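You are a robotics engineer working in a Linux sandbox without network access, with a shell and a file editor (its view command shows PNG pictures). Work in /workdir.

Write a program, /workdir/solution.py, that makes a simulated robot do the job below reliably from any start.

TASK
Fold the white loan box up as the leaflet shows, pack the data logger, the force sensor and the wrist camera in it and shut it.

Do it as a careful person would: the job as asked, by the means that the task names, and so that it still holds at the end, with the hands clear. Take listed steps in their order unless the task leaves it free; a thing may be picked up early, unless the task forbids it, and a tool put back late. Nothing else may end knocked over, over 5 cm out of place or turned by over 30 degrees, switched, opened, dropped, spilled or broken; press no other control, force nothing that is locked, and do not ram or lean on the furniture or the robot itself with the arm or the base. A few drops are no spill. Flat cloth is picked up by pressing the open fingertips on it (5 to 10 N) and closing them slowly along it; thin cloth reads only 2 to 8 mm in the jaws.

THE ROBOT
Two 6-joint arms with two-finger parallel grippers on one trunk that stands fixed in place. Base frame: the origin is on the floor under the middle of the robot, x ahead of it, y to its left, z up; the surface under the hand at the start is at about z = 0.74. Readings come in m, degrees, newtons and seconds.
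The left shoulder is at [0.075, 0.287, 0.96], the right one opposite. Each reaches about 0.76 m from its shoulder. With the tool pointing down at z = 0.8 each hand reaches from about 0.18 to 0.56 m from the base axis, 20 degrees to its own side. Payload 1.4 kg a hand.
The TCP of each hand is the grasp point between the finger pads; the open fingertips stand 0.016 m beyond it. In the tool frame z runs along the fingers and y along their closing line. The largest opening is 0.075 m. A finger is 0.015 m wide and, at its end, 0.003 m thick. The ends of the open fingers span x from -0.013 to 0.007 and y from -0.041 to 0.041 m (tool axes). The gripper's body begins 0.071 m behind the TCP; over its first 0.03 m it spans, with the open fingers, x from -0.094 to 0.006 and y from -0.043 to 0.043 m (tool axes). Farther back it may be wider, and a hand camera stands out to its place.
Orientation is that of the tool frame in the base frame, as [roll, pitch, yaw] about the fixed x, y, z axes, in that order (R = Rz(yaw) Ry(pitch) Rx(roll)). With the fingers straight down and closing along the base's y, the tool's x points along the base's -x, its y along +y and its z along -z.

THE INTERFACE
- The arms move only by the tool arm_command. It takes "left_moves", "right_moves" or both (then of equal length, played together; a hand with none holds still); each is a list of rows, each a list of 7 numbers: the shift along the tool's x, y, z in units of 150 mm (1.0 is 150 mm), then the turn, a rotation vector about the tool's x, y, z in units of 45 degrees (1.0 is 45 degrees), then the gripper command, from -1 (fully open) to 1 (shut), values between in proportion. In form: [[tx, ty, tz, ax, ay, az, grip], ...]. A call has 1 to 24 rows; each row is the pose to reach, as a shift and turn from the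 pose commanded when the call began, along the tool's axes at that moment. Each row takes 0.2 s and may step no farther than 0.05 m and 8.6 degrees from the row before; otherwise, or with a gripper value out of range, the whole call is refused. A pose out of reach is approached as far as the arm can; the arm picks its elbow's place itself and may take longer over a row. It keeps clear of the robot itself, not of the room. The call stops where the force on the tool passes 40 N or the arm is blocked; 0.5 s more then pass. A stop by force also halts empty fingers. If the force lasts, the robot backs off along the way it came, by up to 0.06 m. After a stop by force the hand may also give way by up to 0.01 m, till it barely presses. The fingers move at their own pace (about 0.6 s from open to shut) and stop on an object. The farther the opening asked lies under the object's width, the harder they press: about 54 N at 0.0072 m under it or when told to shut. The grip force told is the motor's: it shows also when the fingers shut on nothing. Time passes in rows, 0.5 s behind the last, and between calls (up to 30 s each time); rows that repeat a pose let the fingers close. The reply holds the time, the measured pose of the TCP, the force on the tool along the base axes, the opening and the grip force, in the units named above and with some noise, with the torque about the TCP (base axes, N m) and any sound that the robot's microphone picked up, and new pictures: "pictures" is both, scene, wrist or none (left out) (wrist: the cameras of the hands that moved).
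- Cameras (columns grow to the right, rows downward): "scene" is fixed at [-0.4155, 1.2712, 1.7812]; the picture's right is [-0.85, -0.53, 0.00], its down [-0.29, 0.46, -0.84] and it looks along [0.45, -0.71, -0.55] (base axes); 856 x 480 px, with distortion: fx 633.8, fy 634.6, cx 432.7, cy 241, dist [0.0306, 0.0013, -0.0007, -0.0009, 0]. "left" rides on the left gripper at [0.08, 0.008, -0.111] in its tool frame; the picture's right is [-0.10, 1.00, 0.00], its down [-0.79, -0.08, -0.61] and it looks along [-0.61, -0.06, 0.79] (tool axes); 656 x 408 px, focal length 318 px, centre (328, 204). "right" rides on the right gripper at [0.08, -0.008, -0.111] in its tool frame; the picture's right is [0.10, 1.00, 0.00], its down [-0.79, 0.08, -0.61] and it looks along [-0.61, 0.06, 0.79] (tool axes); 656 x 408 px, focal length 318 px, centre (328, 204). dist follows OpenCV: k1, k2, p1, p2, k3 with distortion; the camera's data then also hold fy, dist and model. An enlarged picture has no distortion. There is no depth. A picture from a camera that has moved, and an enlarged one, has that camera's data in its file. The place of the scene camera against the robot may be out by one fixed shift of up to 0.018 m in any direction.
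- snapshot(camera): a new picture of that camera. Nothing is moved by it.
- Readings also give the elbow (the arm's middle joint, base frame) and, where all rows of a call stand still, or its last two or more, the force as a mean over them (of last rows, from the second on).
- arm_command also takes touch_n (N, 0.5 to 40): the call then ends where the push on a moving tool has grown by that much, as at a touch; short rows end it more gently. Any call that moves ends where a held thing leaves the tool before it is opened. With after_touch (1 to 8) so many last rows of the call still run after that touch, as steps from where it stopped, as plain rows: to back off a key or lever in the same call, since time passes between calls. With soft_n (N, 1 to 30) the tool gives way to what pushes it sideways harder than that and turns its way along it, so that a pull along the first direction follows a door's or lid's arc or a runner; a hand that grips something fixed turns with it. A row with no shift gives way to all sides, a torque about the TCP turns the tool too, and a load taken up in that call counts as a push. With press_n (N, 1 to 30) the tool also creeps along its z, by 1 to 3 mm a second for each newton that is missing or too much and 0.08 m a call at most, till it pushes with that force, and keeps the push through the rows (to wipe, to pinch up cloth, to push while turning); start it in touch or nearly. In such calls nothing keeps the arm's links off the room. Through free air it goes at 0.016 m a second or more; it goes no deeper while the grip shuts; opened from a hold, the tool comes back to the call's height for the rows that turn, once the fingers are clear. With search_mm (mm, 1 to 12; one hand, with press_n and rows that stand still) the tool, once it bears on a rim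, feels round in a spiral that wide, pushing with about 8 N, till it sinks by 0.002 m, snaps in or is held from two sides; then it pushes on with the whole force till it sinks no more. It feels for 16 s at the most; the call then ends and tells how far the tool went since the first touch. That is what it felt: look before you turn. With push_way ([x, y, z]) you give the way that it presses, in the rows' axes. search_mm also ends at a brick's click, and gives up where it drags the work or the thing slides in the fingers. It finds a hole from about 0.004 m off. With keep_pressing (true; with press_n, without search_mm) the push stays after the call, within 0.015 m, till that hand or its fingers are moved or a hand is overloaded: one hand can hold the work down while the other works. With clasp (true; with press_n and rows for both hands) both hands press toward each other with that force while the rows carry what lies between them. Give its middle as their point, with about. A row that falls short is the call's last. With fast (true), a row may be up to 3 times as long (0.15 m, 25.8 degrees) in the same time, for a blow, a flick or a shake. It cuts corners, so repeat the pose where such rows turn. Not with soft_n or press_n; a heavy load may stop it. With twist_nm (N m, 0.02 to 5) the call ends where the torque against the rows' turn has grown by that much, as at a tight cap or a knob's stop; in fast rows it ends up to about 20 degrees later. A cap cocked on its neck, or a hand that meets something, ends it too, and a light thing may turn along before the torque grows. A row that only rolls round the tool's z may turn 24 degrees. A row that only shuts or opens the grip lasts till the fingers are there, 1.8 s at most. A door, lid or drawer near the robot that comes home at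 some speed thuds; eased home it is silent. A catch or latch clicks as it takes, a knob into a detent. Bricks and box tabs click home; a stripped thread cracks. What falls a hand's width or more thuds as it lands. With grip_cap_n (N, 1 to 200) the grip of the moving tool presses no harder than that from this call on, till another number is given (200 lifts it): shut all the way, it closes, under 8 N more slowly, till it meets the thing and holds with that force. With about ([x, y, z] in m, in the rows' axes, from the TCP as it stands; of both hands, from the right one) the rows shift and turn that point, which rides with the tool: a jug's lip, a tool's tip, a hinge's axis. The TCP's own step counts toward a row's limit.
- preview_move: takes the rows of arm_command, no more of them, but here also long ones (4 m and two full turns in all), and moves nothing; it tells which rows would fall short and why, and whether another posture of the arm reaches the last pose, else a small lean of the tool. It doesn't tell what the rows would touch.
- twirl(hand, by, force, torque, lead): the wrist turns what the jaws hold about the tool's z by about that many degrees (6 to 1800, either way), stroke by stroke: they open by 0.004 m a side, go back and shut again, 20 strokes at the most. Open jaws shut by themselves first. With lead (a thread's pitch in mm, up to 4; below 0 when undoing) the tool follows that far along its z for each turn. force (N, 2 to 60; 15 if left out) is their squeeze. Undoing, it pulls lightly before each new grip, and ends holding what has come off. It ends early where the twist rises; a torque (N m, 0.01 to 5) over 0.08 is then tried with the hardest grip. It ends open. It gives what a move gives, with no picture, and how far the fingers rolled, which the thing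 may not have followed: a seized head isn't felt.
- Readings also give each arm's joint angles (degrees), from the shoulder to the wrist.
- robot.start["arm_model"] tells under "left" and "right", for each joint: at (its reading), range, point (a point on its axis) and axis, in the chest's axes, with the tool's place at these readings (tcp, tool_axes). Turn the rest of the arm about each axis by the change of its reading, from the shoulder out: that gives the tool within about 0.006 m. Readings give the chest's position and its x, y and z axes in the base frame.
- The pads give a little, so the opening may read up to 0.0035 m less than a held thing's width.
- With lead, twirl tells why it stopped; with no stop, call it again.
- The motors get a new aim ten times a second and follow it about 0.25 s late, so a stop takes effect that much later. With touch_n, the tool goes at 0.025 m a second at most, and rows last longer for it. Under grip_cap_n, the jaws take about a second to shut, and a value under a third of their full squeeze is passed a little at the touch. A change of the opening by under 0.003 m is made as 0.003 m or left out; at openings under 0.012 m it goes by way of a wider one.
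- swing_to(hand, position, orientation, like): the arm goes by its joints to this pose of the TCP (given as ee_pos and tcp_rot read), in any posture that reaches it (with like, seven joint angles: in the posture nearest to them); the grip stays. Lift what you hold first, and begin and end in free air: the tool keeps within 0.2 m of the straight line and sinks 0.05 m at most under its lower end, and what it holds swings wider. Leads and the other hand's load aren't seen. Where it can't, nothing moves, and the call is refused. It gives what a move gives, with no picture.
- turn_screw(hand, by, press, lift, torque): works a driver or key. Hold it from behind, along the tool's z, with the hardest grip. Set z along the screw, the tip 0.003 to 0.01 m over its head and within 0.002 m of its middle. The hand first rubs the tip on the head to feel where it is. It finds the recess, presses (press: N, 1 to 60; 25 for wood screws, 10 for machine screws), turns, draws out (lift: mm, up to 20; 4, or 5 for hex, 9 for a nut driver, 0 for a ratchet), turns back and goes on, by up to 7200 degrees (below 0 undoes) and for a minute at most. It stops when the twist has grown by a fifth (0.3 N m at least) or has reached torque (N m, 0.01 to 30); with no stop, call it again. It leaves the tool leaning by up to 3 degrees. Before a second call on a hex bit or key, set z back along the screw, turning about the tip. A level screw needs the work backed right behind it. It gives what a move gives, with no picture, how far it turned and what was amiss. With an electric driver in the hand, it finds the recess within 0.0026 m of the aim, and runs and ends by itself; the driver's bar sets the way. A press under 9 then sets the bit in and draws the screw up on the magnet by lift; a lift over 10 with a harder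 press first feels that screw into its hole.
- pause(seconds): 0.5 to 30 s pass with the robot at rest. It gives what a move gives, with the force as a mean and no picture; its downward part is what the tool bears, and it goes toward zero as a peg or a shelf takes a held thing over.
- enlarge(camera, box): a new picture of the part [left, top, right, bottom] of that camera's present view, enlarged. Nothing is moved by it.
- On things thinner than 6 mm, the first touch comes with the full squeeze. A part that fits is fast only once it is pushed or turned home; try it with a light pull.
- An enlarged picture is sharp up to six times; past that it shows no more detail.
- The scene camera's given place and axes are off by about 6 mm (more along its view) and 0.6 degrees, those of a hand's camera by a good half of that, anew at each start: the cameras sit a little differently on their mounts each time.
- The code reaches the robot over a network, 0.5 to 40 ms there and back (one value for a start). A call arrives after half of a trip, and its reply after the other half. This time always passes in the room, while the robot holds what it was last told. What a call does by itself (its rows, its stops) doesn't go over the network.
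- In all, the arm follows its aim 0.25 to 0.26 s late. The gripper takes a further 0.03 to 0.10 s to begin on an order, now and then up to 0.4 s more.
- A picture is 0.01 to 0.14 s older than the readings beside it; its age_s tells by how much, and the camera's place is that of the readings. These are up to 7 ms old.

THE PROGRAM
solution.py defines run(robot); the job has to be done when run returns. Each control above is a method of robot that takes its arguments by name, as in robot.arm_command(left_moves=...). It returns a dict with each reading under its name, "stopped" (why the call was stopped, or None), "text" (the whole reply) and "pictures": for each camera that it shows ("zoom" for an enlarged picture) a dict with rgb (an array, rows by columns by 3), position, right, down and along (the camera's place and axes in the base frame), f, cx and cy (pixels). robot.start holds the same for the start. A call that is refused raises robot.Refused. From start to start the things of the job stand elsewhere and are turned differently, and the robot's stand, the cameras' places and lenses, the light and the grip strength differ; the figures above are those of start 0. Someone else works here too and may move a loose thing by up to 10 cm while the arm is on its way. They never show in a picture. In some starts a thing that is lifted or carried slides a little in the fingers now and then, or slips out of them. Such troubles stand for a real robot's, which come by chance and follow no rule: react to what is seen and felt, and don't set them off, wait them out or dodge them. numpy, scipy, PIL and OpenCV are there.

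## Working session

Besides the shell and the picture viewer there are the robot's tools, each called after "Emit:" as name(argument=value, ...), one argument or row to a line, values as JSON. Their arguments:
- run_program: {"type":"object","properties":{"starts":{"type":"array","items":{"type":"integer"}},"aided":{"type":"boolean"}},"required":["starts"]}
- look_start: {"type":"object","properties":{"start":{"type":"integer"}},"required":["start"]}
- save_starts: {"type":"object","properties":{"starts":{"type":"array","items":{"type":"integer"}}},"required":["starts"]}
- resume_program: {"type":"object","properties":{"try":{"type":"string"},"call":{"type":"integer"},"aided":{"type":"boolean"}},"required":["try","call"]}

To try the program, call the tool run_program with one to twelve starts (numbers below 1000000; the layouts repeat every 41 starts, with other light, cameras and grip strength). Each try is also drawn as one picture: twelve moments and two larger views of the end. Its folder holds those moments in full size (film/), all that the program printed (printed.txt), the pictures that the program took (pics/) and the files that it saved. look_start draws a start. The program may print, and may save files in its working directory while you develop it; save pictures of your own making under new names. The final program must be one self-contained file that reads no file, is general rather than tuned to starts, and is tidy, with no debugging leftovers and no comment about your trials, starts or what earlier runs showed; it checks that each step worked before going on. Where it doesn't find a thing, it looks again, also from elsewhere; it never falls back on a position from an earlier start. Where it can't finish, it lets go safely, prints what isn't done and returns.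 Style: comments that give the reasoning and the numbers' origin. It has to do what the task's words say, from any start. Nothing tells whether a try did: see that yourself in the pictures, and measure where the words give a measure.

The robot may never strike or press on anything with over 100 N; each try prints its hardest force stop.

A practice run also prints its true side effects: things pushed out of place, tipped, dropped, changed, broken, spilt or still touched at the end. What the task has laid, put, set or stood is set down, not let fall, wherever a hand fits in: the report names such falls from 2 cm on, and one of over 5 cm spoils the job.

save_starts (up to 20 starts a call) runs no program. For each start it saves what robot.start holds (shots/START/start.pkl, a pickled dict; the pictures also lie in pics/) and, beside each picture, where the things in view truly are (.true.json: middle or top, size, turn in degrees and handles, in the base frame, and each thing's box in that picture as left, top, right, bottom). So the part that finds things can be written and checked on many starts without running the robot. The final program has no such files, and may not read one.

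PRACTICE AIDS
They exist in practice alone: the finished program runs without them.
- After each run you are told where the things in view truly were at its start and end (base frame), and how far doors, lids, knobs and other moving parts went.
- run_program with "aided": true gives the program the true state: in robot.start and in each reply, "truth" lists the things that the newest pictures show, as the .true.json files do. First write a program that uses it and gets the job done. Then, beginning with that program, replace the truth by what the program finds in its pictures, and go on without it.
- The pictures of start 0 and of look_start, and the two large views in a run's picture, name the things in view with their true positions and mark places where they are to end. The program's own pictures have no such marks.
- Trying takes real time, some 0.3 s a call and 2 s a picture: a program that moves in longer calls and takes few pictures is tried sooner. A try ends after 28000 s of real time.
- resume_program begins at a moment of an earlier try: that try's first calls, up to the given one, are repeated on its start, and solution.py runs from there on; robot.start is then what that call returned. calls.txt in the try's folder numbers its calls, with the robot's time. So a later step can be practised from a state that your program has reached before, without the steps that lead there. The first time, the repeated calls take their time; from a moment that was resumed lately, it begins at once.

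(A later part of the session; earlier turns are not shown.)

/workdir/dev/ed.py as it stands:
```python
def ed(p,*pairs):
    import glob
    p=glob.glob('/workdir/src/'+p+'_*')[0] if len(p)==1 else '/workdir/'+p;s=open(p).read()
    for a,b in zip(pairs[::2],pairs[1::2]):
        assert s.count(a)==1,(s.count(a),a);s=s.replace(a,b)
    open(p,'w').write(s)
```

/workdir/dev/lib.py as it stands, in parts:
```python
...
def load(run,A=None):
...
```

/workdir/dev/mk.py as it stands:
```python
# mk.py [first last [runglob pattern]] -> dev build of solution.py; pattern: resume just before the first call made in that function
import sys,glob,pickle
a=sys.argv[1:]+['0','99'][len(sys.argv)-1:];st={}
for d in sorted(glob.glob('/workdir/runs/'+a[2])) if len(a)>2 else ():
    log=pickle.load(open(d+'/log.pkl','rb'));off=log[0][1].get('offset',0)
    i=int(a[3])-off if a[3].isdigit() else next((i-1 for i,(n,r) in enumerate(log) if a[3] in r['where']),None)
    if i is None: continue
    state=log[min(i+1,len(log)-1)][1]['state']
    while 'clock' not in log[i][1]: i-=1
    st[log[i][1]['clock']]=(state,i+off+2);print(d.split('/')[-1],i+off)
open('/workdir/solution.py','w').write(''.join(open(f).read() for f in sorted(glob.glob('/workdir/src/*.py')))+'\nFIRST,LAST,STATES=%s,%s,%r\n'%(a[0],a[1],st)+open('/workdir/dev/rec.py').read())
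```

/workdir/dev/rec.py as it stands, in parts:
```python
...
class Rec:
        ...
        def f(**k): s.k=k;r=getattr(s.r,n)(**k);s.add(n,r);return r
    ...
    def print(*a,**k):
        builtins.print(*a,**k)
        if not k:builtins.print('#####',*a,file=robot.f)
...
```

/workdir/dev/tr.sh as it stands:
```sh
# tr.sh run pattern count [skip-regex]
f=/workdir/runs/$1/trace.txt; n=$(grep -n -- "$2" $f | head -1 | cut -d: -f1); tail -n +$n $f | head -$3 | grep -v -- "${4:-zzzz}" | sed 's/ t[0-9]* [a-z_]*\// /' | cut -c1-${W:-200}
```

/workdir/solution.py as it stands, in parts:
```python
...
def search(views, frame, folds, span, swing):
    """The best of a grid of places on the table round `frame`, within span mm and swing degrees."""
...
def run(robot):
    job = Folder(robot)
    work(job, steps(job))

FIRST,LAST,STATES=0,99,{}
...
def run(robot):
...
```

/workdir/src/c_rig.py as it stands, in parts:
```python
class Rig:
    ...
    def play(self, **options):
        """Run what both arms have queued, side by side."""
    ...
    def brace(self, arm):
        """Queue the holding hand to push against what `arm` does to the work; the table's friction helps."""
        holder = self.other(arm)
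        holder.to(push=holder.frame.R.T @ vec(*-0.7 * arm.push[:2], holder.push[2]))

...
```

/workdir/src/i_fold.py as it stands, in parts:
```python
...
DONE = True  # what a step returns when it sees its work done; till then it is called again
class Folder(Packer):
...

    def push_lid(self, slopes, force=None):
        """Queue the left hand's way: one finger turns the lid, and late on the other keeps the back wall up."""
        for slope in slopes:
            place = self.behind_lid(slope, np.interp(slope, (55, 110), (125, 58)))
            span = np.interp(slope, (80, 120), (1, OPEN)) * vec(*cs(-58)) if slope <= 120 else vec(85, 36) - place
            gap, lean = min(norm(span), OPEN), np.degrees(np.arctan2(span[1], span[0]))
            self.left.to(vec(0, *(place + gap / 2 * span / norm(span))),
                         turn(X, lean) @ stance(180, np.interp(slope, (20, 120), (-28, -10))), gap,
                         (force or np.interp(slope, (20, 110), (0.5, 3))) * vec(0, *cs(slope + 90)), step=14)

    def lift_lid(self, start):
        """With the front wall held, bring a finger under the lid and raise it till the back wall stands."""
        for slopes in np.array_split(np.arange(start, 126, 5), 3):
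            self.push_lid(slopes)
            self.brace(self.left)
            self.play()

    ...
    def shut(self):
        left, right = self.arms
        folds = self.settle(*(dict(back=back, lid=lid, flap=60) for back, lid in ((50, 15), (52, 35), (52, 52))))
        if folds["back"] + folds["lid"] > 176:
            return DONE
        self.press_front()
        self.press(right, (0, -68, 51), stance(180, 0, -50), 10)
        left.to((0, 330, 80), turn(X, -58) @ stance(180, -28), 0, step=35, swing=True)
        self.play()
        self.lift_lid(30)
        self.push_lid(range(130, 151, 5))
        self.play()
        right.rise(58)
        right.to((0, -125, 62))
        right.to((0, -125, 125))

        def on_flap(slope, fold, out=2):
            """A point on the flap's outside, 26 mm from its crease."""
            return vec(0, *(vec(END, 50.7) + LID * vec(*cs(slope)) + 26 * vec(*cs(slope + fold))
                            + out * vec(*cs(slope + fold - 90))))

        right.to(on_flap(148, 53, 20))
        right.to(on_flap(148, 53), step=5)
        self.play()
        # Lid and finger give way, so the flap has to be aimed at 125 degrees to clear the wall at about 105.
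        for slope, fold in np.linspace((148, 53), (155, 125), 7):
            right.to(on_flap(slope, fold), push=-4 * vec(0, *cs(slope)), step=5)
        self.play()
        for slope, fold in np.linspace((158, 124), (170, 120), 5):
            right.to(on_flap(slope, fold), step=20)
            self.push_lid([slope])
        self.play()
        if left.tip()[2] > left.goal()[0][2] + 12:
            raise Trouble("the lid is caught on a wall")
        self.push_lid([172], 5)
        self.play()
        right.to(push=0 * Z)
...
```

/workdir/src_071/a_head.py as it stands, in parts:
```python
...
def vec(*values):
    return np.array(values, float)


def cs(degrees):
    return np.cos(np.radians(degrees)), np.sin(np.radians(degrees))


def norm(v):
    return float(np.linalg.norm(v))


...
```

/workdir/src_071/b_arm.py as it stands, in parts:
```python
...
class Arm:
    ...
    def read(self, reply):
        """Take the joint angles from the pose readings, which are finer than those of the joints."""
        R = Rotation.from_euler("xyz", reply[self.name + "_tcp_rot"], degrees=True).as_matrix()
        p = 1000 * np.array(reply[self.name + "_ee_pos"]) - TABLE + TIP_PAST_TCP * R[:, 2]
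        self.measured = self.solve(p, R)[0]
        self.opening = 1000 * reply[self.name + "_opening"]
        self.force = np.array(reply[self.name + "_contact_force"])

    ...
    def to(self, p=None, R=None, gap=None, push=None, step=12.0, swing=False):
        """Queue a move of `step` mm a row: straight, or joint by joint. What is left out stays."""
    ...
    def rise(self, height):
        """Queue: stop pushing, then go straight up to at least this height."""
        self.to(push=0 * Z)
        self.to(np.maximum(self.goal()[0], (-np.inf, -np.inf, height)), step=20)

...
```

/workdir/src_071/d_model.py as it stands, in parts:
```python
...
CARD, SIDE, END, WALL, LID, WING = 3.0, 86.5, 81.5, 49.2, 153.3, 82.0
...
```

```bash
cd /workdir && W=190 dev/tr.sh 073_start148 "shut/" 45 'fit\|look_at'; echo; W=190 dev/tr.sh 073_start147 "shut/" 18 'fit\|look_at'; grep -n "lf=" runs/073_start148/trace.txt | cut -c1-40,100-260 | head -20
```

```text
521 press_front r[-5 -76 51] e[-5 0 0] F[-2 1 27] o0.0 |[3 0 1] -1/0 iw=91 wt=88
522 shut l[-3 329 77] e[-3 -1 -3] F[1 0 1] o0.0 r[-5 -70 60] e F[1 0 1] o0.0 |[3 0 1] -1/0
523 shut r[-3 -68 49] e[-3 0 -1] F[-2 -1 13] o0.0 |[3 0 1] -1/0
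524 lift_lid l[-3 174 141] e[-3 -4 3] F[1 1 -1] o0.0 r[-3 -67 49] e[-3 1 -1] F[-1 -1 13] o0.0 |[3 0 1] -1/0
525 lift_lid l[-6 97 113] e[-6 -3 0] F[-1 0 0] o28.9 r[-3 -66 49] e[-3 2 -1] F[0 -2 11] o0.0 |[3 0 1] -1/0 bw=77 l=15
526 lift_lid l[-5 67 67] e[-5 -1 -1] F[1 2 2] o74.9 r[-3 -66 49] e[-3 2 -1] F[0 -2 13] o0.0 |[3 0 1] -1/0 bw=90 l=28
527 shut l[-4 56 60] e[-4 -3 1] F[-1 2 1] o68.9 |[3 0 1] -1/0 l=54
528 shut r[-2 -76 125] e[-2 -3 0] F[-1 -1 1] o0.0 |[3 -1 1] -1/0 lf=65 rlw=87
529 shut r[-4 -54 85] e[-4 0 -4] F[0 -2 0] o0.0 |[3 1 1] -1/0 bw=84 l=66 lf=103
530 shut l[-2 52 51] e[-2 -3 1] F[-3 3 4] o66.0 r[-3 -61 49] e[-3 1 -3] F[0 -1 2] o0.0 |[3 1 1] -1/0 bw=89 l=75 lf=107
531 shut l[-3 52 51] e[-3 -2 2] F[-2 4 7] o66.0 |[3 1 1] -1/0
532 shut r[-3 -92 55] e[-3 0 0] F[2 -1 -2] o0.0 |[2 -9 1] -2/0 bw=86 l=78 lf=74
533 shut l[-3 46 50] e[-3 -8 5] F[-2 2 8] o63.4 |[2 -8 1] -2/0 l=82 lf=62
534 shut |[2 -8 1] -2/0 lf=60
535 shut l[4 149 115] e[4 0 0] F[-1 0 0] o63.2 |[2 -8 1] -2/0 bw=51 l=48 rlw=85
536 shut |[2 -8 1] -2/0
542 press_front r[-4 -78 50] e[-4 -2 -1] F[-2 -1 28] o0.0 |[3 1 1] -2/0 rbe=88
543 shut l[-3 329 77] e[-3 -1 -3] F[0 -1 1] o0.0 r[-4 -70 59] e F[0 0 0] o0.0 |[3 1 1] -2/0
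544 shut r[-2 -67 50] e[-2 1 0] F[0 -1 13] o0.0 |[3 1 1] -2/0
545 lift_lid l[-2 174 143] e[-2 -4 5] F[3 1 -1] o0.0 r[-2 -66 50] e[-2 2 0] F[-1 -1 12] o0.0 |[3 1 1] -2/0
546 lift_lid l[-6 97 113] e[-6 -3 0] F[-2 2 2] o29.1 r[-2 -66 50] e[-2 2 0] F[-1 -2 12] o0.0 |[3 1 1] -2/0 bw=55
547 lift_lid l[-8 62 85] e[-8 -6 17] F[-1 3 8] o74.4 r[-2 -66 50] e[-2 2 0] F[-2 -2 12] o0.0 |[3 1 1] -2/0 bw=88 l=57
548 shut l[-7 50 78] e[-7 -9 19] F[-2 3 7] o71.0 |[3 1 1] -2/0 bw=90 rbe=90
549 shut r[-2 -76 124] e[-2 -2 -1] F[0 0 1] o0.0 |[3 1 1] -2/0 rlw=87
550 shut r[-3 -64 83] e[-3 -9 -6] F[0 -7 3] o0.0 |[5 2 1] -1/0 bw=86 l=82 lf=67
551 shut l[-6 46 65] e[-6 -9 15] F[-4 2 12] o67.6 r[-2 -68 63] e[-2 -5 10] F[-1 -9 8] o0.0 |[5 2 1] -1/0 l=89 lf=31
##### Could not shut the box: the lid is caught on a wall
552 regain |[5 9 1] -0/0
553 regain |[5 10 1] -0/0 lf=34
554 release l[366 48 71] e[0 -1 -2] F[0 0 -1] o74.9 |[5 10 1] -0/0 lf=36
555 let_go l[368 109 79] e[1 0 -1] F[3 0 -1] o74.9 |[5 10 1] -0/0 lf=38
556 release r[375 -55 74] e[1 3 3] F[0 -1 1] o29.9 |[5 10 1] -0/0 bw=88 l=87 lf=40
557 let_go r[376 -117 78] e[1 1 -2] F[-3 1 0] o29.9 |[5 10 1] -0/0 bw=68 l=58 rbe=88 rlw=85
563 press_front r[-5 -77 51] e[-5 -1 0] F[-2 0 29] o0.0 |[3 0 1] -2/0
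564 shut l[-4 328 77] e[-4 -2 -3] F[0 -1 2] o0.0 r[-5 -69 59] e F[0 0 1] o0.0 |[3 0 1] -2/0
565 shut r[-1 -66 49] e[-1 2 -1] F[0 0 12] o0.0 |[3 0 1] -2/0

506 press_front r[-5 -77 47] e[-5 -1 -4] F[1 1 27] o0.0 |[-12 7 1] 1/0 iw=93
507 shut l[-1 331 79] e[-1 1 -1] F[-1 -1 1] o0.0 r[-3 -71 58] e F[0 0 2] o0.0 |[-12 7 1] 1/0
508 shut r[-1 -68 48] e[-1 0 -2] F[-2 -2 12] o0.0 |[-12 7 1] 1/0
509 lift_lid l[-3 175 141] e[-3 -3 3] F[2 2 -2] o0.0 r[-1 -67 48] e[-1 1 -2] F[-1 -2 11] o0.0 |[-12 7 1] 1/0
510 lift_lid l[-5 97 114] e[-5 -3 1] F[-1 2 1] o28.6 r[-1 -67 48] e[-1 1 -2] F[-1 -2 11] o0.0 |[-12 7 1] 1/0 bw=77 l=16
511 lift_lid l[-7 68 67] e[-7 0 -1] F[0 3 3] o74.5 r[-1 -67 48] e[-1 1 -2] F[0 -3 12] o0.0 |[-12 7 1] 1/0 bw=90 l=30
512 shut l[-5 57 59] e[-5 -2 -1] F[-2 1 0] o71.6 |[-12 7 1] 1/0 l=55 llw=87
513 shut r[-1 -75 123] e[-1 -1 -1] F[0 -1 1] o0.0 |[-12 7 1] 1/0 rlw=88
514 shut r[-2 -55 86] e[-2 0 -3] F[0 -2 1] o0.0 |[-12 9 1] 1/0 bw=84 l=68 lf=104
515 shut l[-3 55 48] e[-3 0 -2] F[-3 2 2] o65.7 r[-4 -61 48] e[-4 1 -4] F[1 -2 2] o0.0 |[-12 9 1] 1/0 bw=86 l=82 lf=107
516 shut l[-3 55 46] e[-3 1 -3] F[-3 2 5] o65.7 |[-12 9 1] 1/0 lf=109
517 shut r[0 -92 53] e[0 1 -2] F[2 0 -1] o0.0 |[-12 10 1] 1/0 l=86 lf=91
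518 shut l[-3 54 39] e[-3 0 -6] F[-2 2 4] o65.7 |[-12 10 1] 1/0 bw=88 l=93 lbe=91 lf=87
519 shut |[-12 10 1] 1/0 lf=85
520 shut l[2 149 113] e[2 0 -2] F[-1 0 -1] o65.5 |[-12 10 1] 1/0 ls=90
521 shut |[-12 10 1] 1/0
368:429 t818 pinch_up/grip l[-35 255 166
369:431 t822 pinch_up/release l[-40 278 -3 1] o8.6 |[1 -2 2] 0/0 l=0 lf=87
372:434 t825 fold_flap/overfold l[-39 27
374:436 t834 fold_flap/release l[-39 280
375:437 t835 fold_flap/release l[-39 278
448:528 t1001 work/shut r[-2 -76 125] e[
449:529 t1004 work/shut r[-4 -54 85] e[-
450:530 t1006 work/shut l[-2 52 51] e[-2.0 |[3 1 1] -1/0 bw=89 l=75 lf=107
452:532 t1008 work/shut r[-3 -92 55] e[-
453:533 t1010 work/shut l[-3 46 50] e[-3
454:534 t1017 work/shut |[2 -8 1] -2/0 l
470:550 t1060 work/shut r[-3 -64 83] e[-
471:551 t1061 work/shut l[-6 46 65] e[-6] o0.0 |[5 2 1] -1/0 l=89 lf=31
474:553 t1063 let_go/regain |[5 10 1] -0
475:554 t1064 let_go/release l[366 48 71
476:555 t1066 work/let_go l[368 109 79] 
477:556 t1067 let_go/release r[375 -55 7
479:558 t1071 locate/look_at_box l[311 2F[2 0 1] o74.6 |[5 10 1] -0/0 bw=52 l=53 lf=53
489:569 t1096 work/shut l[-8 47 78] e[-8
492:572 t1106 work/shut l[-7 41 66] e[-7 o0.0 |[5 2 1] -1/0 bw=90 l=86 lf=36
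```

```bash
cd /workdir
cat > dev/t20.py <<'E'
# flap tip at each call of the first shut
import sys,pickle,glob,numpy as np
for d in sorted(sum((glob.glob('/workdir/runs/'+g) for g in sys.argv[1:]),[])):
    try: log=pickle.load(open(d+'/log.pkl','rb'))
    except Exception: continue
    T={};out=[];seen=False
    for i,(n,r) in enumerate(log):
        T.update({t['name'].replace('white loan box','').strip():t for t in r.get('truth',[])})
        g={''.join(w[0] for w in n.split()):v['now'] for n,v in T.items() if 'now' in v}
        w=r['where']
        if 'shut' in w and w[-1]=='lift_lid': seen=True;out=[] if len(out)<3 else out
        elif seen and w[-1]=='shut' and len(out)<7:
            u=lambda a:np.array([np.cos(np.radians(a)),np.sin(np.radians(a))])
            s=g['bw']+g['l'];p=np.array([81.5,1.5])+49.1*u(g['bw'])+151.4*u(s)+42*u(s+g['lf'])
            out.append('%3.0f/%3.0f(%3.0f %3.0f)'%(s,g['lf'],*p))
    print(d.split('/')[-1][:13].ljust(13),*out[1:])
E
python3 dev/t20.py '071_*' '072_*' '073_*'
```

```text
071_start0    146/ 59(-83 117) 153/101(-60  78) 168/103(-63  39) 170/104(-62  35) 173/ 91(-70  28) 181/ 87(-70   7)
071_start1    146/ 60(-82 117) 151/105(-55  84) 167/107(-60  42) 168/107(-60  41) 171/ 92(-71  32) 180/ 87(-70   8)
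071_start10   145/ 61(-81 118) 151/106(-55  83) 168/107(-60  41) 169/108(-59  39) 172/ 91(-70  29) 180/ 87(-70   9)
071_start13   150/ 59(-87 105) 157/ 97(-65  70) 171/ 99(-65  33) 173/ 99(-64  27) 176/ 90(-70  19) 182/ 87(-70   3)
071_start21   145/ 59(-81 120) 150/102(-58  85) 168/104(-62  39) 170/105(-61  34) 173/ 91(-70  27) 181/ 87(-70   7)
071_start31  
071_start38   144/ 62(-79 122) 149/106(-54  88) 167/110(-58  44) 168/109(-58  39) 171/ 92(-71  32) 180/ 87(-70   9)
071_start5    146/ 60(-82 117) 152/102(-58  82) 168/106(-61  41) 169/107(-60  38) 172/ 91(-71  30) 180/ 87(-70   9)
071_start73   144/ 65(-78 120) 150/104(-56  85) 168/104(-62  41) 168/103(-63  39) 172/ 91(-70  29) 182/ 86(-70   5)
071_start9    146/ 61(-82 115) 151/107(-55  82) 168/110(-58  41) 169/111(-57  39) 172/ 91(-70  29) 181/ 86(-70   6)
072_start104  146/ 59(-82 118) 153/103(-58  79) 170/103(-62  36) 170/103(-63  35) 173/ 91(-70  27) 181/ 86(-70   5)
072_start113  132/ 59(-61 155) 132/ 59(-61 156) 132/ 59(-62 155) 132/ 59(-62 155) 132/ 59(-62 155) 132/ 59(-62 155)
072_start84   146/ 59(-82 117) 151/105(-56  82) 167/107(-60  44) 169/109(-58  38) 172/ 91(-70  30) 179/ 88(-70  11)
072_start88   145/ 61(-81 118) 151/104(-56  84) 168/108(-59  41) 168/109(-58  39) 172/ 91(-71  29) 181/ 86(-70   7)
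072_start90   147/ 59(-84 114) 152/105(-57  80) 168/108(-59  40) 169/110(-58  37) 174/ 91(-70  26) 182/ 86(-70   3)
072_start94   145/ 61(-81 119) 151/104(-57  82) 167/109(-59  43) 170/109(-58  36) 173/ 91(-70  28) 181/ 87(-70   7)
072_start96   146/ 59(-83 117) 151/107(-54  82) 167/109(-58  43) 169/110(-57  38) 172/ 91(-71  31) 180/ 88(-70  10)
072_start97   147/ 59(-83 115) 152/104(-58  80) 168/102(-64  39) 171/103(-63  33) 173/ 91(-70  26) 182/ 86(-70   4)
072_start99   146/ 59(-83 117) 152/102(-58  82) 167/105(-61  42) 169/106(-60  38) 173/ 91(-70  28) 180/ 87(-70   8)
073_start134  147/ 60(-83 115) 152/101(-59  81) 169/104(-62  38) 171/105(-61  33) 173/ 91(-70  26) 181/ 86(-70   5)
073_start141  147/ 59(-83 116) 153/102(-59  80) 169/103(-62  38) 171/104(-61  33) 173/ 91(-70  27) 181/ 86(-70   6)
073_start143  146/ 62(-81 117) 151/106(-55  82) 168/110(-58  41) 168/110(-57  39) 172/ 91(-70  29) 180/ 87(-70   9)
073_start146  145/ 59(-82 120) 151/101(-59  83) 168/102(-63  39) 170/103(-62  34) 173/ 91(-70  27) 181/ 86(-70   5)
073_start147  146/ 59(-82 117) 151/104(-56  82) 168/107(-60  40) 170/109(-58  36) 173/ 91(-70  26) 181/ 87(-70   5)
073_start148  144/ 65(-79 118) 150/103(-57  86) 164/107(-62  51) 164/108(-62  51) 164/ 74(-83  57) 168/ 62(-91  51)
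073_start149  144/ 62(-79 121) 150/103(-56  87) 166/106(-61  45) 169/107(-60  37) 171/ 92(-71  33) 180/ 88(-70  10)
073_start150  145/ 62(-80 118) 151/102(-58  83) 168/103(-63  39) 171/104(-61  32) 174/ 91(-70  24) 181/ 86(-70   5)
073_start154  145/ 60(-81 121) 150/103(-56  86) 166/106(-61  44) 168/106(-60  39) 170/ 92(-71  36) 180/ 87(-70   9)
```

```bash
cd /workdir; cat src/g_bench.py src/h_items.py
```

```text
# ---------------------------------------------------------------- knowing the bench

# Poses to calibrate in: turn of the camera toward the arm's own side, lean ahead, lean outward, height.
# The high ones pass over anything on the table, the low ones are like those used in folding.
HIGH_VIEWS = [(45, -10, 10, 200), (90, -8, 0, 190), (70, 8, -15, 150), (20, -20, -10, 200), (0, 0, 0, 180),
              (-30, -10, 25, 190)]
LOW_VIEWS = [(45, 0, 0, 150), (120, 0, 0, 90), (90, -35, 15, 100), (90, 0, 30, 80), (80, 25, 15, 90),
             (0, 15, 0, 90), (-50, 0, 10, 100), (0, -10, 45, 90)]
# From these the right camera sees all that the right hand can reach: x, y, azimuth and lean ahead.
LOOKOUTS = [(280, -300, 180, 0), (420, -200, 180, -10), (330, -150, 270, 0), (300, -150, 120, 0),
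            (400, -60, 200, -10), (430, -330, 190, -10), (300, -30, 230, 0)]


class Bench(Rig):
    """What the robot knows of the table and the things on it, and how it finds that out."""

    def __init__(self, robot):
        super().__init__(robot)
        self.views = [View(arm, robot.start["pictures"][arm.name]) for arm in self.arms]
        self.box, self.folds, self.items, self.surveys = None, {}, {}, []
        self.near_edge = self.right_edge = self.leaflet = None
        self.unpacked, self.taken_from, self.glance = list(ITEMS), None, (None, [])

    def view(self, arm):
        self.wait(0.5)  # till the arm stands quite still
        return View(arm, self.robot.snapshot(camera=arm.name)["pictures"][arm.name])

    def work_in(self, frame):
        self.left.frame = self.right.frame = frame

    def rest(self, *arms, apart=250):
        """Queue the way to where a hand is clear of the work and its camera looks at it."""
        for arm in arms:
            frame, arm.frame = arm.frame, WORLD
            arm.rise(80)
            arm.to((310, 50 + arm.side * apart, 200), stance(180 - 45 * arm.side, -12, 22 * arm.side), OPEN,
                   step=35, swing=True)
            arm.frame = frame

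    def find_blank(self):
        """Search all round for the flat blank, from further along the table if need be, and calibrate on it."""
        view = self.views[0]
        for apart in (250, 400, 100):
            sighting = Sighting(view, search([view], spot(420, 160), {}, 260, 180))
            if sighting.good and self.box is None:
                self.box = spot(*sighting.frame().origin[:2], sighting.frame().yaw)
                return self.survey(HIGH_VIEWS)
            self.box = None
            self.rest(self.right)
            self.rest(self.left, apart=apart)
            view = self.view(self.left)
        raise Trouble("the flat box is not seen")

    def survey(self, poses):
        """Calibrate both arms by looking at the flat blank from many sides."""
        views = []
        self.work_in(WORLD)
        for arm in self.arms:
            self.rest(self.other(arm), apart=380)
            self.play()
            target = self.box.world((0, 50, 0)) + 50 * arm.side * Y
            for azimuth, ahead, outward, height in poses:
                R = stance(180 - arm.side * azimuth, ahead, arm.side * outward)
                sight = R @ (-80, 0, 127)  # from the camera past the fingertips
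                p = target - sight * height / -sight[2]
                p = vec(np.clip(p[0], 280, 390), arm.side * np.clip(arm.side * p[1], 20, 450), height)
                if arm.reaches(p, R):
                    arm.to(p, R, OPEN, step=35, swing=True)
                    views.append(self.view(arm))
                    arm.learn_friction()
            self.rest(arm)
            views.append(self.view(arm))
        self.views += views
        self.calibrate_on(views)

    def calibrate_on(self, views):
        """The second round starts from the first one's result, and so lays each outline more surely."""
        for span in (80, 0):
            sightings = [Sighting(view, search([view], self.box, {}, span, span / 8)) for view in views]
            sightings = [sighting for sighting in sightings if sighting.good]
            if min(sum(sighting.view.arm is arm for sighting in sightings) for arm in self.arms) < 2:
                raise Trouble("the blank is not seen well enough to calibrate on")
            self.box = calibrate(self.arms, self.surveys + [sightings])
        self.surveys.append(sightings)

    def map_table(self):
        """Find the table's near and right edges, and the nearest thing that stands behind the work."""
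        self.views += [self.look_out(*lookout) for lookout in LOOKOUTS[:3]]
        xs, ys = np.arange(150, 700, 5), np.arange(-560, 350, 5)
        grid = np.array([[(x, y, 0) for y in ys] for x in xs])
        green = np.max([sample(view.table, view.project(grid)) for view in self.views], 0) > 0.6
        self.near_edge = xs[np.argmax(green[:, ys > -300].mean(1) > 0.3)]
        self.right_edge = ys[np.argmax(green[(xs > self.near_edge) & (xs < 560)].mean(0) > 0.7)]
        free = green | on_blank(self.box.local(grid.reshape(-1, 3)), 10).reshape(green.shape)
        behind = np.uint8(~free[xs > 440][:, ys > -60])
        taken = cv2.morphologyEx(behind, cv2.MORPH_OPEN, np.ones((11, 11)), borderValue=0)  # not the instruments
        self.leaflet = xs[xs > 440][taken.any(1)].min(initial=xs[-1])

    def look_out(self, x, y, azimuth, lean):
        self.right.frame = WORLD
        self.right.rise(80)
        self.right.to((x, y, 190), stance(azimuth, lean), OPEN, step=35, swing=True)
        return self.view(self.right)

    def spy(self, name, views):
        """Whether these views show the instrument on the table; notes its place if so."""
        matches = [(error, place) for error, place in (find_item(view, name) for view in views)
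                   # The farther from where it last was, the better it has to match.
                   if place and error + norm(place.origin - self.items.get(name, place).origin) / 300 < 4
                   and np.all(place.origin[:2] > (self.near_edge, self.right_edge))
                   and np.all(place.origin[:2] < (850, 400))]
        if matches:
            self.items[name] = min(matches, key=lambda match: match[0])[1]
        return bool(matches)

    def look_for(self, name):
        if not any(self.spy(name, [self.look_out(*lookout)]) for lookout in LOOKOUTS):
            raise Trouble(f"the {name} is not seen")

    def look_at_box(self, apart):
        """Views from both hands at rest; they serve till something moves."""
        if self.glance[0] != (self.reply["clock"], apart):
            self.rest(*self.arms, apart=apart)
            self.play()
            for arm in self.arms:
                if arm.lost or norm(arm.tip() - arm.goal()[0]) > 10:
                    self.regain(arm)
            views = [self.view(arm) for arm in self.arms]
            self.glance = (self.reply["clock"], apart), views
        for view in self.glance[1] if self.folds else ():
            view.bare = (self.near_edge + 15, self.right_edge + 15), (self.leaflet - 15, 420)
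        return self.glance[1]

    def locate(self, *shapes):
        """Take both hands off the work and measure the box anew; moves are then given in its frame.

        Returns the creases' measured angles. If one of `shapes` fits clearly better than self.folds, it counts."""
        shapes = [self.folds] + [{**self.folds, **shape} for shape in shapes if shape.items() - self.folds.items()]
        for apart, span, swing in ((250, 24, 8), (250, 130, 42), (350, 24, 8), (350, 130, 42), (350, 300, 70)):
            views = self.look_at_box(apart)
            guesses = [(search(views, self.box, folds, span, swing), folds) for folds in shapes]
            for stiff in (False, True):  # shaded faces can draw loose creases off their angles
                fits = [Fit(views, frame, folds, loose=() if stiff else list(folds)) for frame, folds in guesses]
                fit = min(fits, key=lambda fit: (fit.hits < 60, fit.against - 8 * (fit is fits[0])))
                if fit.hits >= 60 and fit.agreement > 0.88 - 0.02 * min(self.setbacks, 4):
                    self.box, self.folds = spot(*fit.frame.origin[:2], fit.frame.yaw), fit.given
                    self.work_in(self.box)
                    return {name: fit.folds.get(name, 0.0) for name in PANELS}
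        raise Trouble("the box is not seen in the shape that it should have")

    def slide_box(self, x, y, within=20):
        """Locate the box and, while it is out of place, drag it with a fingertip of each hand."""
        for drags in range(9):
            folds = self.locate()
            off = self.box.origin - (x, y, 0)
            if abs(off[0]) < within + drags and abs(off[1]) < 25 and abs(self.box.yaw) < 7:
                return folds
            # The blank sweeps the least room when it turns about v = 40.
            swing, pivot = np.clip(-self.box.yaw, -45, 45), 40 * Y
            start, end = self.box.world(pivot), vec(x, y, 0) + pivot
            way = []
            for t in np.linspace(0, 1, int(max(norm(end - start) / 8, abs(swing) / 3)) + 2):
                R = turn(Z, self.box.yaw + t * swing)
                way.append(Frame(start + t * (end - start) - R @ pivot, R))
            # Holds on the middle line, but not so near that a hand's camera meets the robot's shelf.
            back, middle, front = (vec(np.clip(1.3 * (280 - self.box.world(v * Y)[0]), 0, 70), v, 0)
                                   for v in (150, 50, -50 if self.folds.get("front") else -115))
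            if abs(swing) == 45:
                back, front = (pivot + across * way[len(way) // 2].R.T @ Y for across in (110, -110))
            holds = {self.left: back, self.right: front}
            if self.box.world(front)[1] > 130:  # too far over for the right hand
                holds = {self.left: middle}
            self.drag({arm: [frame.world(place + CARD * Z) for frame in way] for arm, place in holds.items()},
                      lambda arm: stance(180 - 40 * arm.side, 0, 15 * arm.side), 8)
            self.box = way[-1]
        raise Trouble("the box does not slide into place")

    def drag(self, ways, stance_of, force):
        """Press on something and draw it along; the pads grip at least twice as well as the table."""
        self.work_in(WORLD)
        for arm, way in ways.items():
            farthest = max(way, key=lambda p: norm(p - arm.shoulder))
            self.press(arm, way[0], arm.leaning(farthest + 50 * Z, stance_of(arm)), force)
        self.play()
        for arm, way in ways.items():
            arm.accept()
            offset, run = arm.tip() - way[0], way[-1] - way[0]
            for p in way:
                arm.to(p + offset, push=force * (0.2 * run / max(norm(run), 20) - Z))
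        self.play()
        ends = {arm: arm.goal()[0] for arm in ways}
        for _ in range(6):  # the soft arms lag behind by up to 40 mm: aim further till they have arrived
            lags = {arm: (end - arm.tip()) * (1, 1, 0) for arm, end in ends.items()}
            if max(map(norm, lags.values())) < 4:
                break
            for arm, lag in lags.items():
                push = (arm.push + lag / arm.give(lag)) * (1, 1, 0)
                arm.to(push=push * min(1, force / norm(push)) - force * Z)
            self.play()
        for arm in ways:
            arm.accept()
            arm.to(push=-force * Z)
            arm.rise(60)
        self.play()


# ---------------------------------------------------------------- moving the instruments

# Places in the box. They leave 15 mm along the walls for wings and flap, and room for a finger in between.
BERTHS = {"data logger": (-32, 30), "wrist camera": (-42, -29), "force sensor": (39, -6)}
GRIP_HEIGHT = 6.0


def squared(R):
    """The stance R, turned about the upright till the jaws close along y."""
    return turn(Z, 90 - np.degrees(np.arctan2(R[1, 1], R[0, 1]))) @ R


class Packer(Bench):
    """Picks the instruments up and puts them down, always with the right hand."""

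    def obstacles(self, name):
        """Points on the other instruments and on the box's walls, which a finger must not come down on."""
        points = [place.world(ITEMS[other][0] * scale) for other, place in self.items.items() if other != name
                  for scale in (1, (1, 0, 1), (0, 1, 1))]
        if self.folds:
            points.append(self.box.world(RIMS["base"][0]))
        return np.vstack(points)[:, :2]

    def grasp(self, name, berth):
        """The best stance to take an instrument in: square to its faces, upright, and clear of its neighbours."""
        place, period, arm = self.items[name], ITEMS[name][1], self.right
        p, obstacles, options = place.origin + GRIP_HEIGHT * Z, self.obstacles(name), []
        easiest = np.degrees(np.arctan2(*(arm.shoulder - p)[1::-1])) % 360
        for azimuth in easiest + np.arange(-105, 106, 3):
            skew = abs(wrap(azimuth - place.yaw, period)) if period > 15 else 0
            fingers = p[:2] + np.outer((-38, 38), cs(azimuth + 90))
            crowding = max(18 - np.linalg.norm(obstacles - fingers[:, None], axis=2).min(), 0)
            options += [(skew + 0.6 * abs(lean) + 4 * crowding + abs(azimuth - easiest) / 15, azimuth, lean)
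                        for lean in range(-30, 31, 5) if skew < 20]
        for _, azimuth, lean in sorted(options):
            R = stance(azimuth) @ turn(Y, lean)  # leant about the closing line, both tips are equally low
            delivers = berth is None or abs(lean) <= 20 and arm.reaches(self.box.world((*berth, 80)),
                                                                        self.box.R @ squared(R))
            if delivers and arm.reaches(p, R, 68) and arm.reaches(p + 74 * Z, R, 68):
                return R
        return None

    def approach(self, name, berth):
        """Hover over an instrument till a look from there confirms its place: it may have been moved."""
        arm = self.right
        for _ in range(8):
            arm.frame, place = WORLD, self.items[name]
            R = self.grasp(name, berth)
            inward = (arm.shoulder - place.origin) * (1, 1, 0)
            beyond, inward = norm(inward) - 500, inward / norm(inward)
            azimuth = np.degrees(np.arctan2(inward[1], inward[0])) % 360
            if R is None:
                arm.hover(place.origin + max(beyond, 80) * inward, stance(azimuth, *15 * inward[:2]), OPEN, 100)
            else:
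                arm.rise(80)
                arm.to(place.origin + 70 * Z, R, OPEN, step=35, swing=True)
            if not self.spy(name, [self.view(arm)]):
                self.look_for(name)
            elif norm(self.items[name].origin - place.origin) < 15:
                if R is not None and self.grasp(name, berth) is not None:
                    return self.grasp(name, berth)
                # Too far off to grip. With its camera to the side the hand can lean further, and draw it nearer.
                top = self.items[name].origin + 20 * Z + 6 * inward
                way = [top + s * inward for s in np.arange(0, np.clip(beyond, 40, 100), 8)]
                self.drag({arm: way}, lambda _: stance(azimuth + 80), 5)
                self.items[name] = spot(*way[-1][:2], self.items[name].yaw)
        raise Trouble(f"the {name} cannot be got at")

    def take(self, name, berth=None):
        """Grip an instrument with 25 N. Returns the stance that holds it level with the camera at azimuth 180."""
        arm, R = self.right, self.approach(name, berth)
        p = self.items[name].origin + GRIP_HEIGHT * Z
        arm.to(p + 60 * Z, R, swing=True)
        arm.to(p + 22 * Z)
        self.play()
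        arm.to(p, step=5)
        self.play()
        if arm.tip()[2] > GRIP_HEIGHT + 8:
            raise Trouble(f"a finger has landed on something beside the {name}")
        self.grip(arm, name, width=(34, 58), grip_cap_n=25)
        self.taken_from = p, R
        return squared(R)

    def put(self, name, p, R, height):
        """Carry what is held no higher than need be, and open only when it stands."""
        arm = self.right
        arm.rise(height)
        arm.to((p[0], p[1], height), R, step=25, swing=True)
        self.play()
        if arm.opening < 30:
            raise Trouble(f"the {name} has slipped out")
        arm.to(p + 20 * Z)
        arm.to(p + (GRIP_HEIGHT - 1) * Z, push=-Z, step=5)
        self.play()
        if arm.tip()[2] > p[2] + GRIP_HEIGHT + 10:
            raise Trouble(f"the {name} has come down on something")
        self.items[name] = spot(*arm.frame.world(p)[:2], Frame(p, arm.frame.R @ R).yaw)
        self.release(arm, arm.opening + 12, 80)
        self.play()

    def clear_room(self):
        """The front wall and the hand that folds it need the table up to y = -220: set the instruments aside."""
        for name in ITEMS:
            if name not in self.items and not self.spy(name, self.views):
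                self.look_for(name)
        arm, y = self.right, max(-320, self.right_edge + 55)
        for name in sorted(ITEMS, key=lambda name: norm(self.items[name].origin - arm.shoulder)):
            if self.items[name].origin[1] < max(y + 15, -275) and self.items[name].origin[0] < 560:
                continue
            R = self.take(name)
            others = [place.origin for other, place in self.items.items() if other != name]
            places = [vec(x, row, 0) for x in range(self.near_edge + 55, 551, 10) for row in (y, y - 80)
                      if row >= self.right_edge + 55 and arm.reaches((x, row, 0), R) and arm.reaches((x, row, 80), R)]
            self.put(name, min(places, default=self.items[name].origin,
                               key=lambda p: abs(p[0] - 290) - p[1] - 20 * min(95, *(norm(p - o) for o in others))),
                     R, 45)

    def astray(self):
        """The instruments that a look shows outside the box, or where its wings and flap have to go."""
        self.locate()
        self.right.hover((-30, 0), stance(180), OPEN, 100)
        views = [self.view(self.right)]
        if not all([self.spy(name, views) for name in ITEMS]):  # it may be in the walls' shade, or on the table
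            views += [self.look_out(*lookout) for lookout in LOOKOUTS[:3]]
        return [name for name in ITEMS if self.spy(name, views) and np.any(
            np.abs(self.box.local(self.items[name].world(ITEMS[name][0]))[:, :2] - (0, 6)) > (75, 68))]

    def pack(self):
        for name, berth in BERTHS.items():
            if name in self.unpacked:
                self.locate()
                R = self.take(name, berth)
                self.right.frame = self.box
                self.put(name, vec(*berth, CARD), R, 72)
                self.unpacked.remove(name)
        self.unpacked = self.astray()
        if self.unpacked:
            raise Trouble(f"these are not in their places: {self.unpacked}")
```

```bash
cd /workdir && python3 - <<'E'
exec(open('/workdir/dev/ed.py').read())
ed('i','''    def push_lid(self, slopes, force=None):''','''    def push_lid(self, slopes, force=None, behind=0):''',
'''            self.left.to(vec(0, *(place + gap / 2 * span / norm(span))),
''','''            self.left.to(vec(0, *(place + gap / 2 * span / norm(span))) + behind * Y,
''',
'''        self.lift_lid(30)
        self.push_lid(range(130, 151, 5))
        self.play()
        right.rise(58)
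        right.to((0, -125, 62))
        right.to((0, -125, 125))
''','''        if folds["lid"] < 32:
            self.lift_lid(30)
            self.push_lid(range(130, 146, 5))
        else:  # a lid that was down before has kept its bend, and the lower finger would land on it
            self.push_lid([145], 0.1, behind=110)
            self.push_lid([145])
            self.brace(left)
        self.push_lid([150])
        self.play()
        right.rise(58)
        right.to((0, -125, 62))
        right.to((0, -125, 148), step=20)
''',
'''            """A point on the flap's outside, 26 mm from its crease."""
            return vec(0, *(vec(END, 50.7) + LID * vec(*cs(slope)) + 26 * vec(*cs(slope + fold))
''','''            """A point halfway down the flap's outside, so that the flap's end gets into the box before the finger."""
            return vec(0, *(vec(END, 50.7) + LID * vec(*cs(slope)) + 20 * vec(*cs(slope + fold))
''',
'''aimed at 125 degrees''','''aimed at 132 degrees''',
'''(155, 125), 7):
            right.to(on_flap(slope, fold), push=-4 *''','''(155, 132), 7):
            right.to(on_flap(slope, fold), push=-4.5 *''',
'''np.linspace((158, 124), (170, 120), 5)''','''np.linspace((158, 131), (170, 128), 5)''')
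E
python3 dev/mk.py 16 99 '073_start148' shut; grep -n "fit" runs/073_start148/trace.txt | tail -42 | head -20 | cut -c1-200; for s in 134 141 143 146 147 149 150 154; do grep -B4 "shut/press_front" runs/073_start$s/trace.txt | grep fit | cut -c1-150 | head -2; done
```

```text
073_start148 514
381:   fit 294 88 back:20 lid:10 [374.  14.  -0.] 1 fs=86 ns=94 fbe=89 fw=94 back=15 lid=6
382:   fit 250 86 back:15 lid:40 [374.  15.  -0.] 1 fs=86 ns=94 fbe=89 fw=88 back=8 lid=34
397:   fit 205 10 [374.  12.   0.] 0 fs=85 nfe=84 fw=92 back=50 lid=15
398:   fit 188 36 back:0 lid:0 [375.  11.   0.] -1 fs=85 ns=92 nfe=84 fw=80 back=28 lid=20
399:   fit 210 20 back:20 lid:10 [375.  12.   0.] 0 fs=86 fw=90 back=43 lid=22
400:   fit 217 22 back:15 lid:40 [375.  12.  -0.] -0 fs=86 ns=92 nfe=85 back=27
401:   fit 218 19 [374.  11.   0.] 0 fs=85 fw=93 back=49 lid=15
412:   fit 261 18 [374.  12.  -0.] 0 fs=85 nfe=82 fw=89 back=47
423:   fit 227 18 [374.  12.  -0.] 0 fs=86 nfe=83 fw=90 back=48 lid=14
434:   fit 220 19 [375.  12.  -0.] 0 fs=85 nfe=83 fw=89 back=47
437:   fit 239 19 [375.  12.  -0.] 0 fs=85 ns=86 nfe=81 fw=91 back=48 lid=14
438:   fit 253 19 flap:60 back:50 lid:15 [375.  11.   0.] 0 fs=85 ffe=81 nfe=83 fw=94
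439:   fit 209 7 flap:60 back:52 lid:35 [375.  13.  -0.] 1 fs=85 nfe=82 fw=95 back=46 lid=25
440:   fit 227 42 flap:60 back:52 lid:52 [374.  11.  -0.] 0 fs=85 ns=93 fw=95 back=39 lid=36
458:   fit 198 111 [374.   3.   1.] 1 ns=86 ffe=84 nfe=83 front=95 nw=83 back=95 lid=84
459:   fit 209 15 flap:60 back:50 lid:15 [374.   4.   0.] 1 ns=91 ffe=83 front=94 fw=88 back=63 lid=33
460:   fit 214 17 flap:60 back:52 lid:35 [373.   3.   0.] 1 ns=94 ffe=84 nfe=90 front=94 fw=88 back=55 lid=43
461:   fit 222 15 flap:60 back:52 lid:52 [374.   3.   1.] 1 ns=92 ffe=84 nbe=93 front=95 fw=89 flap=63 lid=47
480:   fit 200 13 [375.  14.  -0.] 3 ns=93 ffe=83 front=93 back=64 lid=38
481:   fit 207 13 back:52 lid:35 [375.  13.  -0.] 3 ns=86 ffe=83 front=94 back=58 lid=46
   fit 191 16 [375.  12.   0.] 1 fs=91 ns=82 ffe=84 front=93 fw=84 back=42
   fit 194 17 flap:60 back:50 lid:15 [375.  12.   0.] 1 fs=91 ns=82 ffe=84 front=93 fw=83 back=41
   fit 124 24 [376.  13.   0.] 1 fs=94 ns=79 front=91 nw=79 back=39
   fit 167 33 flap:60 back:50 lid:15 [377.  13.   0.] 1 fs=94 ns=79 front=93 nw=90 back=38 lid=7
   fit 171 8 [378.  15.   0.] 0 fs=91 ns=82 ffe=84 front=95 fw=83 back=41
   fit 186 6 flap:60 back:50 lid:15 [377.  14.   0.] 1 ns=83 ffe=84 front=95 back=43
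   fit 183 41 [376.  11.   0.] 1 fs=94 ns=79 fw=79 back=37 lid=7
   fit 158 34 flap:60 back:50 lid:15 [376.  11.   0.] 1 fs=94 ns=80 fw=80 back=38 lid=7
   fit 199 22 [388.  12.   0.] 0 nfe=84
   fit 199 23 flap:60 back:50 lid:15 [388.  13.   0.] 0 nfe=84 back=46 lid=13
   fit 226 14 [377.  14.   0.] 1 ns=92 fw=88
   fit 235 15 flap:60 back:50 lid:15 [377.  14.   0.] 1 ns=92 ffe=81 fw=89 back=47 lid=13
   fit 208 7 [372.  14.  -0.] 2 ns=83 ffe=82 nfe=79 front=93 fw=88 lid=14
   fit 207 2 flap:60 back:50 lid:15 [372.  14.   0.] 2 ns=83 ffe=82 front=93 fw=89 back=47
   fit 153 2 [373.  15.   0.] 2 fs=92 ns=81 ffe=85 front=91 nw=89 fw=81 back=38
   fit 144 4 flap:60 back:50 lid:15 [373.  15.   0.] 2 fs=92 ns=81 ffe=85 nfe=85 front=92 fw=81 back=38 lid=10
```

```bash
cd /workdir && python3 - <<'E'
exec(open('/workdir/dev/ed.py').read())
ed('i','''        if folds["back"] + folds["lid"] > 176:
            return DONE''','''        turned = folds["back"] + folds["lid"]
        if turned > 176:
            return DONE''','''        if folds["lid"] < 32:''','''        if turned < 82:''')
E
cat dev/dry2.py | head -70; python3 dev/mk.py 16 99 '073_start148' 536
```

```text
# kinematic dry run of the integrated steps; args: near_edge,leaflet,dx,dy,dyaw ...
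exec(open('/workdir/dev/lib.py').read())
import traceback,functools
from scipy.spatial.distance import cdist
@functools.lru_cache(None)
def cloud(g):
    P=[]
    for z,x0,t in((0,-5.5,2),(-15,-19,5),(-30,-33,8),(-51,-52,16),(-68,-94,24),(-74,-94,42),(-104,-94,42)):
        y=max(t,min(t,25)+g/2);P+=[(x,yy,z) for x in np.linspace(x0,6,4) for yy in np.linspace(-y,y,4)]
    P+=[(-44+28.5*np.cos(a),28.5*np.sin(a),z) for a in np.arange(8)*np.pi/4 for z in(-125,-170,-212)]
    P+=[(88+a,b,-138+c) for a in(-14,14) for b in(-20,20) for c in(-14,14)]+[(x,0,-130) for x in(0,25,50)]
    return np.array(P)
ball=np.array([(x,y,z) for x in(-1,0,1) for y in(-1,0,1) for z in(-1,0,1) if abs(x)+abs(y)+abs(z) in(1,3)],float);ball*=35/np.linalg.norm(ball,axis=1)[:,None]
def body(a,q,g):
    p,R,P,_=a.chain(q);return np.vstack([cloud(round(g))@R.T+p]+[x+ball for x in [P[4],*np.linspace(P[3],P[2],5)]])
class Dry(Folder):
    def __init__(s,xe,leaf,dx,dy,dw):
        s.left,s.right=s.arms=arms();s.folds={};s.setbacks=0;s.items={};s.unpacked=list(ITEMS);s.near_edge,s.leaflet,s.right_edge=xe,leaf,-400;s.d=dx,dy,dw;s.box=spot(380,70);s.seen={};s.time=0
        s.park()
    def park(s):
        for a in s.arms:a.restart(a.solve(vec(310,50+250*a.side,180),stance(180-45*a.side))[0]);a.measured=a.q;a.opening=75
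    clicks=property(lambda s:2,lambda s,v:0)
    def play(s,**k):
        best=np.full(6,1e9);n=max(len(a.rows) for a in s.arms);s.time+=n*.2+.5*(n>0)
        for i in range(n):
            rows=[a.rows[min(i,len(a.rows)-1)] if a.rows else (a.aim,a.gap,a.q) for a in s.arms]
            A=[body(a,r[0],r[1]) for a,r in zip(s.arms,rows)];Q=[body(a,r[2],r[1]) for a,r in zip(s.arms,rows)];c=np.vstack(A+Q);q=np.vstack(Q);q=q[q[:,2]<275]
            best=np.minimum(best,[np.hypot(np.maximum(c[:,0]-150,0),np.maximum(c[:,2]-153,0)).min(),cdist(*A).min(),cdist(*Q).min(),min(np.degrees(np.minimum(q-RANGE[0],RANGE[1]-q)).min() for r in rows for q in(r[0],r[2])),(s.leaflet+.36*q[:,2]-q[:,0])[q[:,1]>-40].min(initial=99),min(x[32:,2].min() for x in Q)])
        where=tuple('%s:%d'%(f.name,f.lineno) for f in traceback.extract_stack() if '/src/' in f.filename)
        bad=best<[10,16,16,1,-3,5]
        if bad.any() and where not in s.seen:s.seen[where]=1;print('  CLOSE',*['%s %.0f'%(n,v) for n,v,b in zip('shelf aims hands joint leaflet table'.split(),best,bad) if b],*where)
        for a in s.arms:a.rows=[];a.sent=a.aim;a.measured=a.q
    def wait(s,t): s.play();s.time+=t;s.right.opening=9 if s.right.gap==4 else 75
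    def grip(s,arm,what,p=None,**k): s.play();arm.to(p,gap=0);s.play();arm.accept()
    def locate(s,*o): s.rest(*s.arms);s.play();s.work_in(s.box);return {n:s.folds.get(n,0) for n in PANELS}
    def slide_box(s,x,y,within=20): s.box=spot(x+s.d[0]*within,y+s.d[1]*25,s.d[2]*7);return s.locate()
    def view(s,a): s.play()
    def spy(s,*a): return True
for arg in sys.argv[1:]:
    print(arg);j=Dry(*eval(arg));j.items={n:spot(j.near_edge+55+95*i if j.near_edge>240 else 290+95*i,-320) for i,n in enumerate(ITEMS)}
    for what,step in steps(j)[4:]:
        try: step() or step() or step();j.play()
        except Trouble as e: print('  TROUBLE',what,e,*['%s:%d'%(f.name,f.lineno) for f in traceback.extract_tb(e.__traceback__)[1:-1]]);j.park()
print('time',j.time)
073_start148 536
```

```bash
cd /workdir && python3 dev/dry2.py 220,600,0,0,0 330,720,0,0,0 2>&1 | tail -20; python3 - <<'E'
import re,subprocess
# one dev build with both resume states (before the first shut and before the retry)
def st(a):
    subprocess.run(['python3','dev/mk.py','16','99','073_start148',a]);s=open('solution.py').read();return s,eval(re.search(r'FIRST,LAST,STATES=16,99,(.*)',s)[1])
s,a=st('shut');s,b=st('536');a.update(b)
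open('solution.py','w').write(re.sub(r'(FIRST,LAST,STATES=16,99,).*',lambda m:m[1]+repr(a),s))
E
```

```text
220,600,0,0,0
  CLOSE hands 11 fold_front:292 lock_front:271 release:92
  CLOSE hands 11 fold_front:293 leave_far_side:179 release:90
330,720,0,0,0
  CLOSE hands 11 fold_front:292 lock_front:271 release:92
  CLOSE hands 11 fold_front:293 leave_far_side:179 release:90
time 648.0000000000007
073_start148 514
073_start148 536
```

Emit:
resume_program(
  try="073_start148",
  call=536,
  aided=true,
)

```text
start 148: the program ran to its end; ended at 1080 s after 27 calls; force stops 0; side effects: none; picture: runs/074_start148/film.png
truly, at the start (base frame, m): white loan box middle [0.433, 0.086, 0.741], turned -6.0 degrees; data logger middle [0.582, -0.123, 0.75], turned -73.0 degrees; white loan box inside top [0.434, 0.088, 0.743], turned -6.0 degrees; force sensor middle [0.45, -0.206, 0.75], turned 50.0 degrees; wrist camera middle [0.452, -0.338, 0.75], turned 171.0 degrees; white loan box left side middle [0.323, 0.098, 0.741], turned to 0.0 degrees (shut 90.0, open 0.0); white loan box left back ear middle [0.334, 0.203, 0.741], turned to 0.0 degrees (shut 90.0, open 0.0); white loan box left front ear middle [0.312, -0.009, 0.741], turned to -0.0 degrees (shut 90.0, open 0.0); white loan box back wall middle [0.445, 0.192, 0.741], turned to -0.0 degrees (shut 90.0, open 0.0); white loan box front wall middle [0.422, -0.02, 0.741], turned to -0.0 degrees (shut 90.0, open 0.0); white loan box inner wall middle [0.416, -0.075, 0.741], turned to 0.0 degrees (shut 90.0, open 0.0); white loan box wall top middle [0.419, -0.047, 0.741], turned to -0.0 degrees (shut 90.0, open 0.0); white loan box left lid wing middle [0.356, 0.306, 0.741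], turned to 0.0 degrees (shut 90.0, open 0.0); white loan box right side middle [0.544, 0.074, 0.741], turned to 0.0 degrees (shut 90.0, open 0.0); white loan box lid middle [0.456, 0.292, 0.741], turned to 0.0 degrees (shut 90.0, open 0.0); white loan box right back ear middle [0.555, 0.179, 0.741], turned to 0.0 degrees (shut 90.0, open 0.0)
truly, at the end (base frame, m): white loan box wall top middle [0.38, -0.063, 0.791], turned to 88.5 degrees (shut 90.0, open 0.0); white loan box front wall middle [0.38, -0.067, 0.766], turned to 89.4 degrees (shut 90.0, open 0.0); white loan box inner wall middle [0.38, -0.059, 0.767], turned to 90.6 degrees (shut 90.0, open 0.0); white loan box left side middle [0.292, 0.014, 0.766], turned to 89.6 degrees (shut 90.0, open 0.0); white loan box left lid wing middle [0.296, 0.018, 0.768], turned to 88.1 degrees (shut 90.0, open 0.0); white loan box back wall middle [0.377, 0.098, 0.766], turned to 88.0 degrees (shut 90.0, open 0.0); white loan box lid middle [0.378, 0.022, 0.787], turned to 94.5 degrees (shut 90.0, open 0.0); white loan box right side middle [0.465, 0.017, 0.766], turned to 89.6 degrees (shut 90.0, open 0.0)
truly, parts that move: white loan box left side turns from 90 (shut) to 0 (open) degrees: 0 at the start, 0 to 139.1 on the way, 89.6 at the end; white loan box left back ear turns from 90 (shut) to 0 (open) degrees: 0 at the start, -6.8 to 149.3 on the way, 90.1 at the end; white loan box left front ear turns from 90 (shut) to 0 (open) degrees: -0 at the start, -6.7 to 149.8 on the way, 89.6 at the end; white loan box back wall turns from 90 (shut) to 0 (open) degrees: -0 at the start, -3.5 to 90.5 on the way, 88 at the end; white loan box front wall turns from 90 (shut) to 0 (open) degrees: -0 at the start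, -3.4 to 90.7 on the way, 89.4 at the end; white loan box inner wall turns from 90 (shut) to 0 (open) degrees: 0 at the start, 0 to 108.8 on the way, 90.6 at the end; white loan box wall top turns from 90 (shut) to 0 (open) degrees: -0 at the start, -0 to 95.7 on the way, 88.5 at the end; white loan box left lid wing turns from 90 (shut) to 0 (open) degrees: 0 at the start, 0 to 148 on the way, 88.1 at the end
The box is folded, packed and shut.
```

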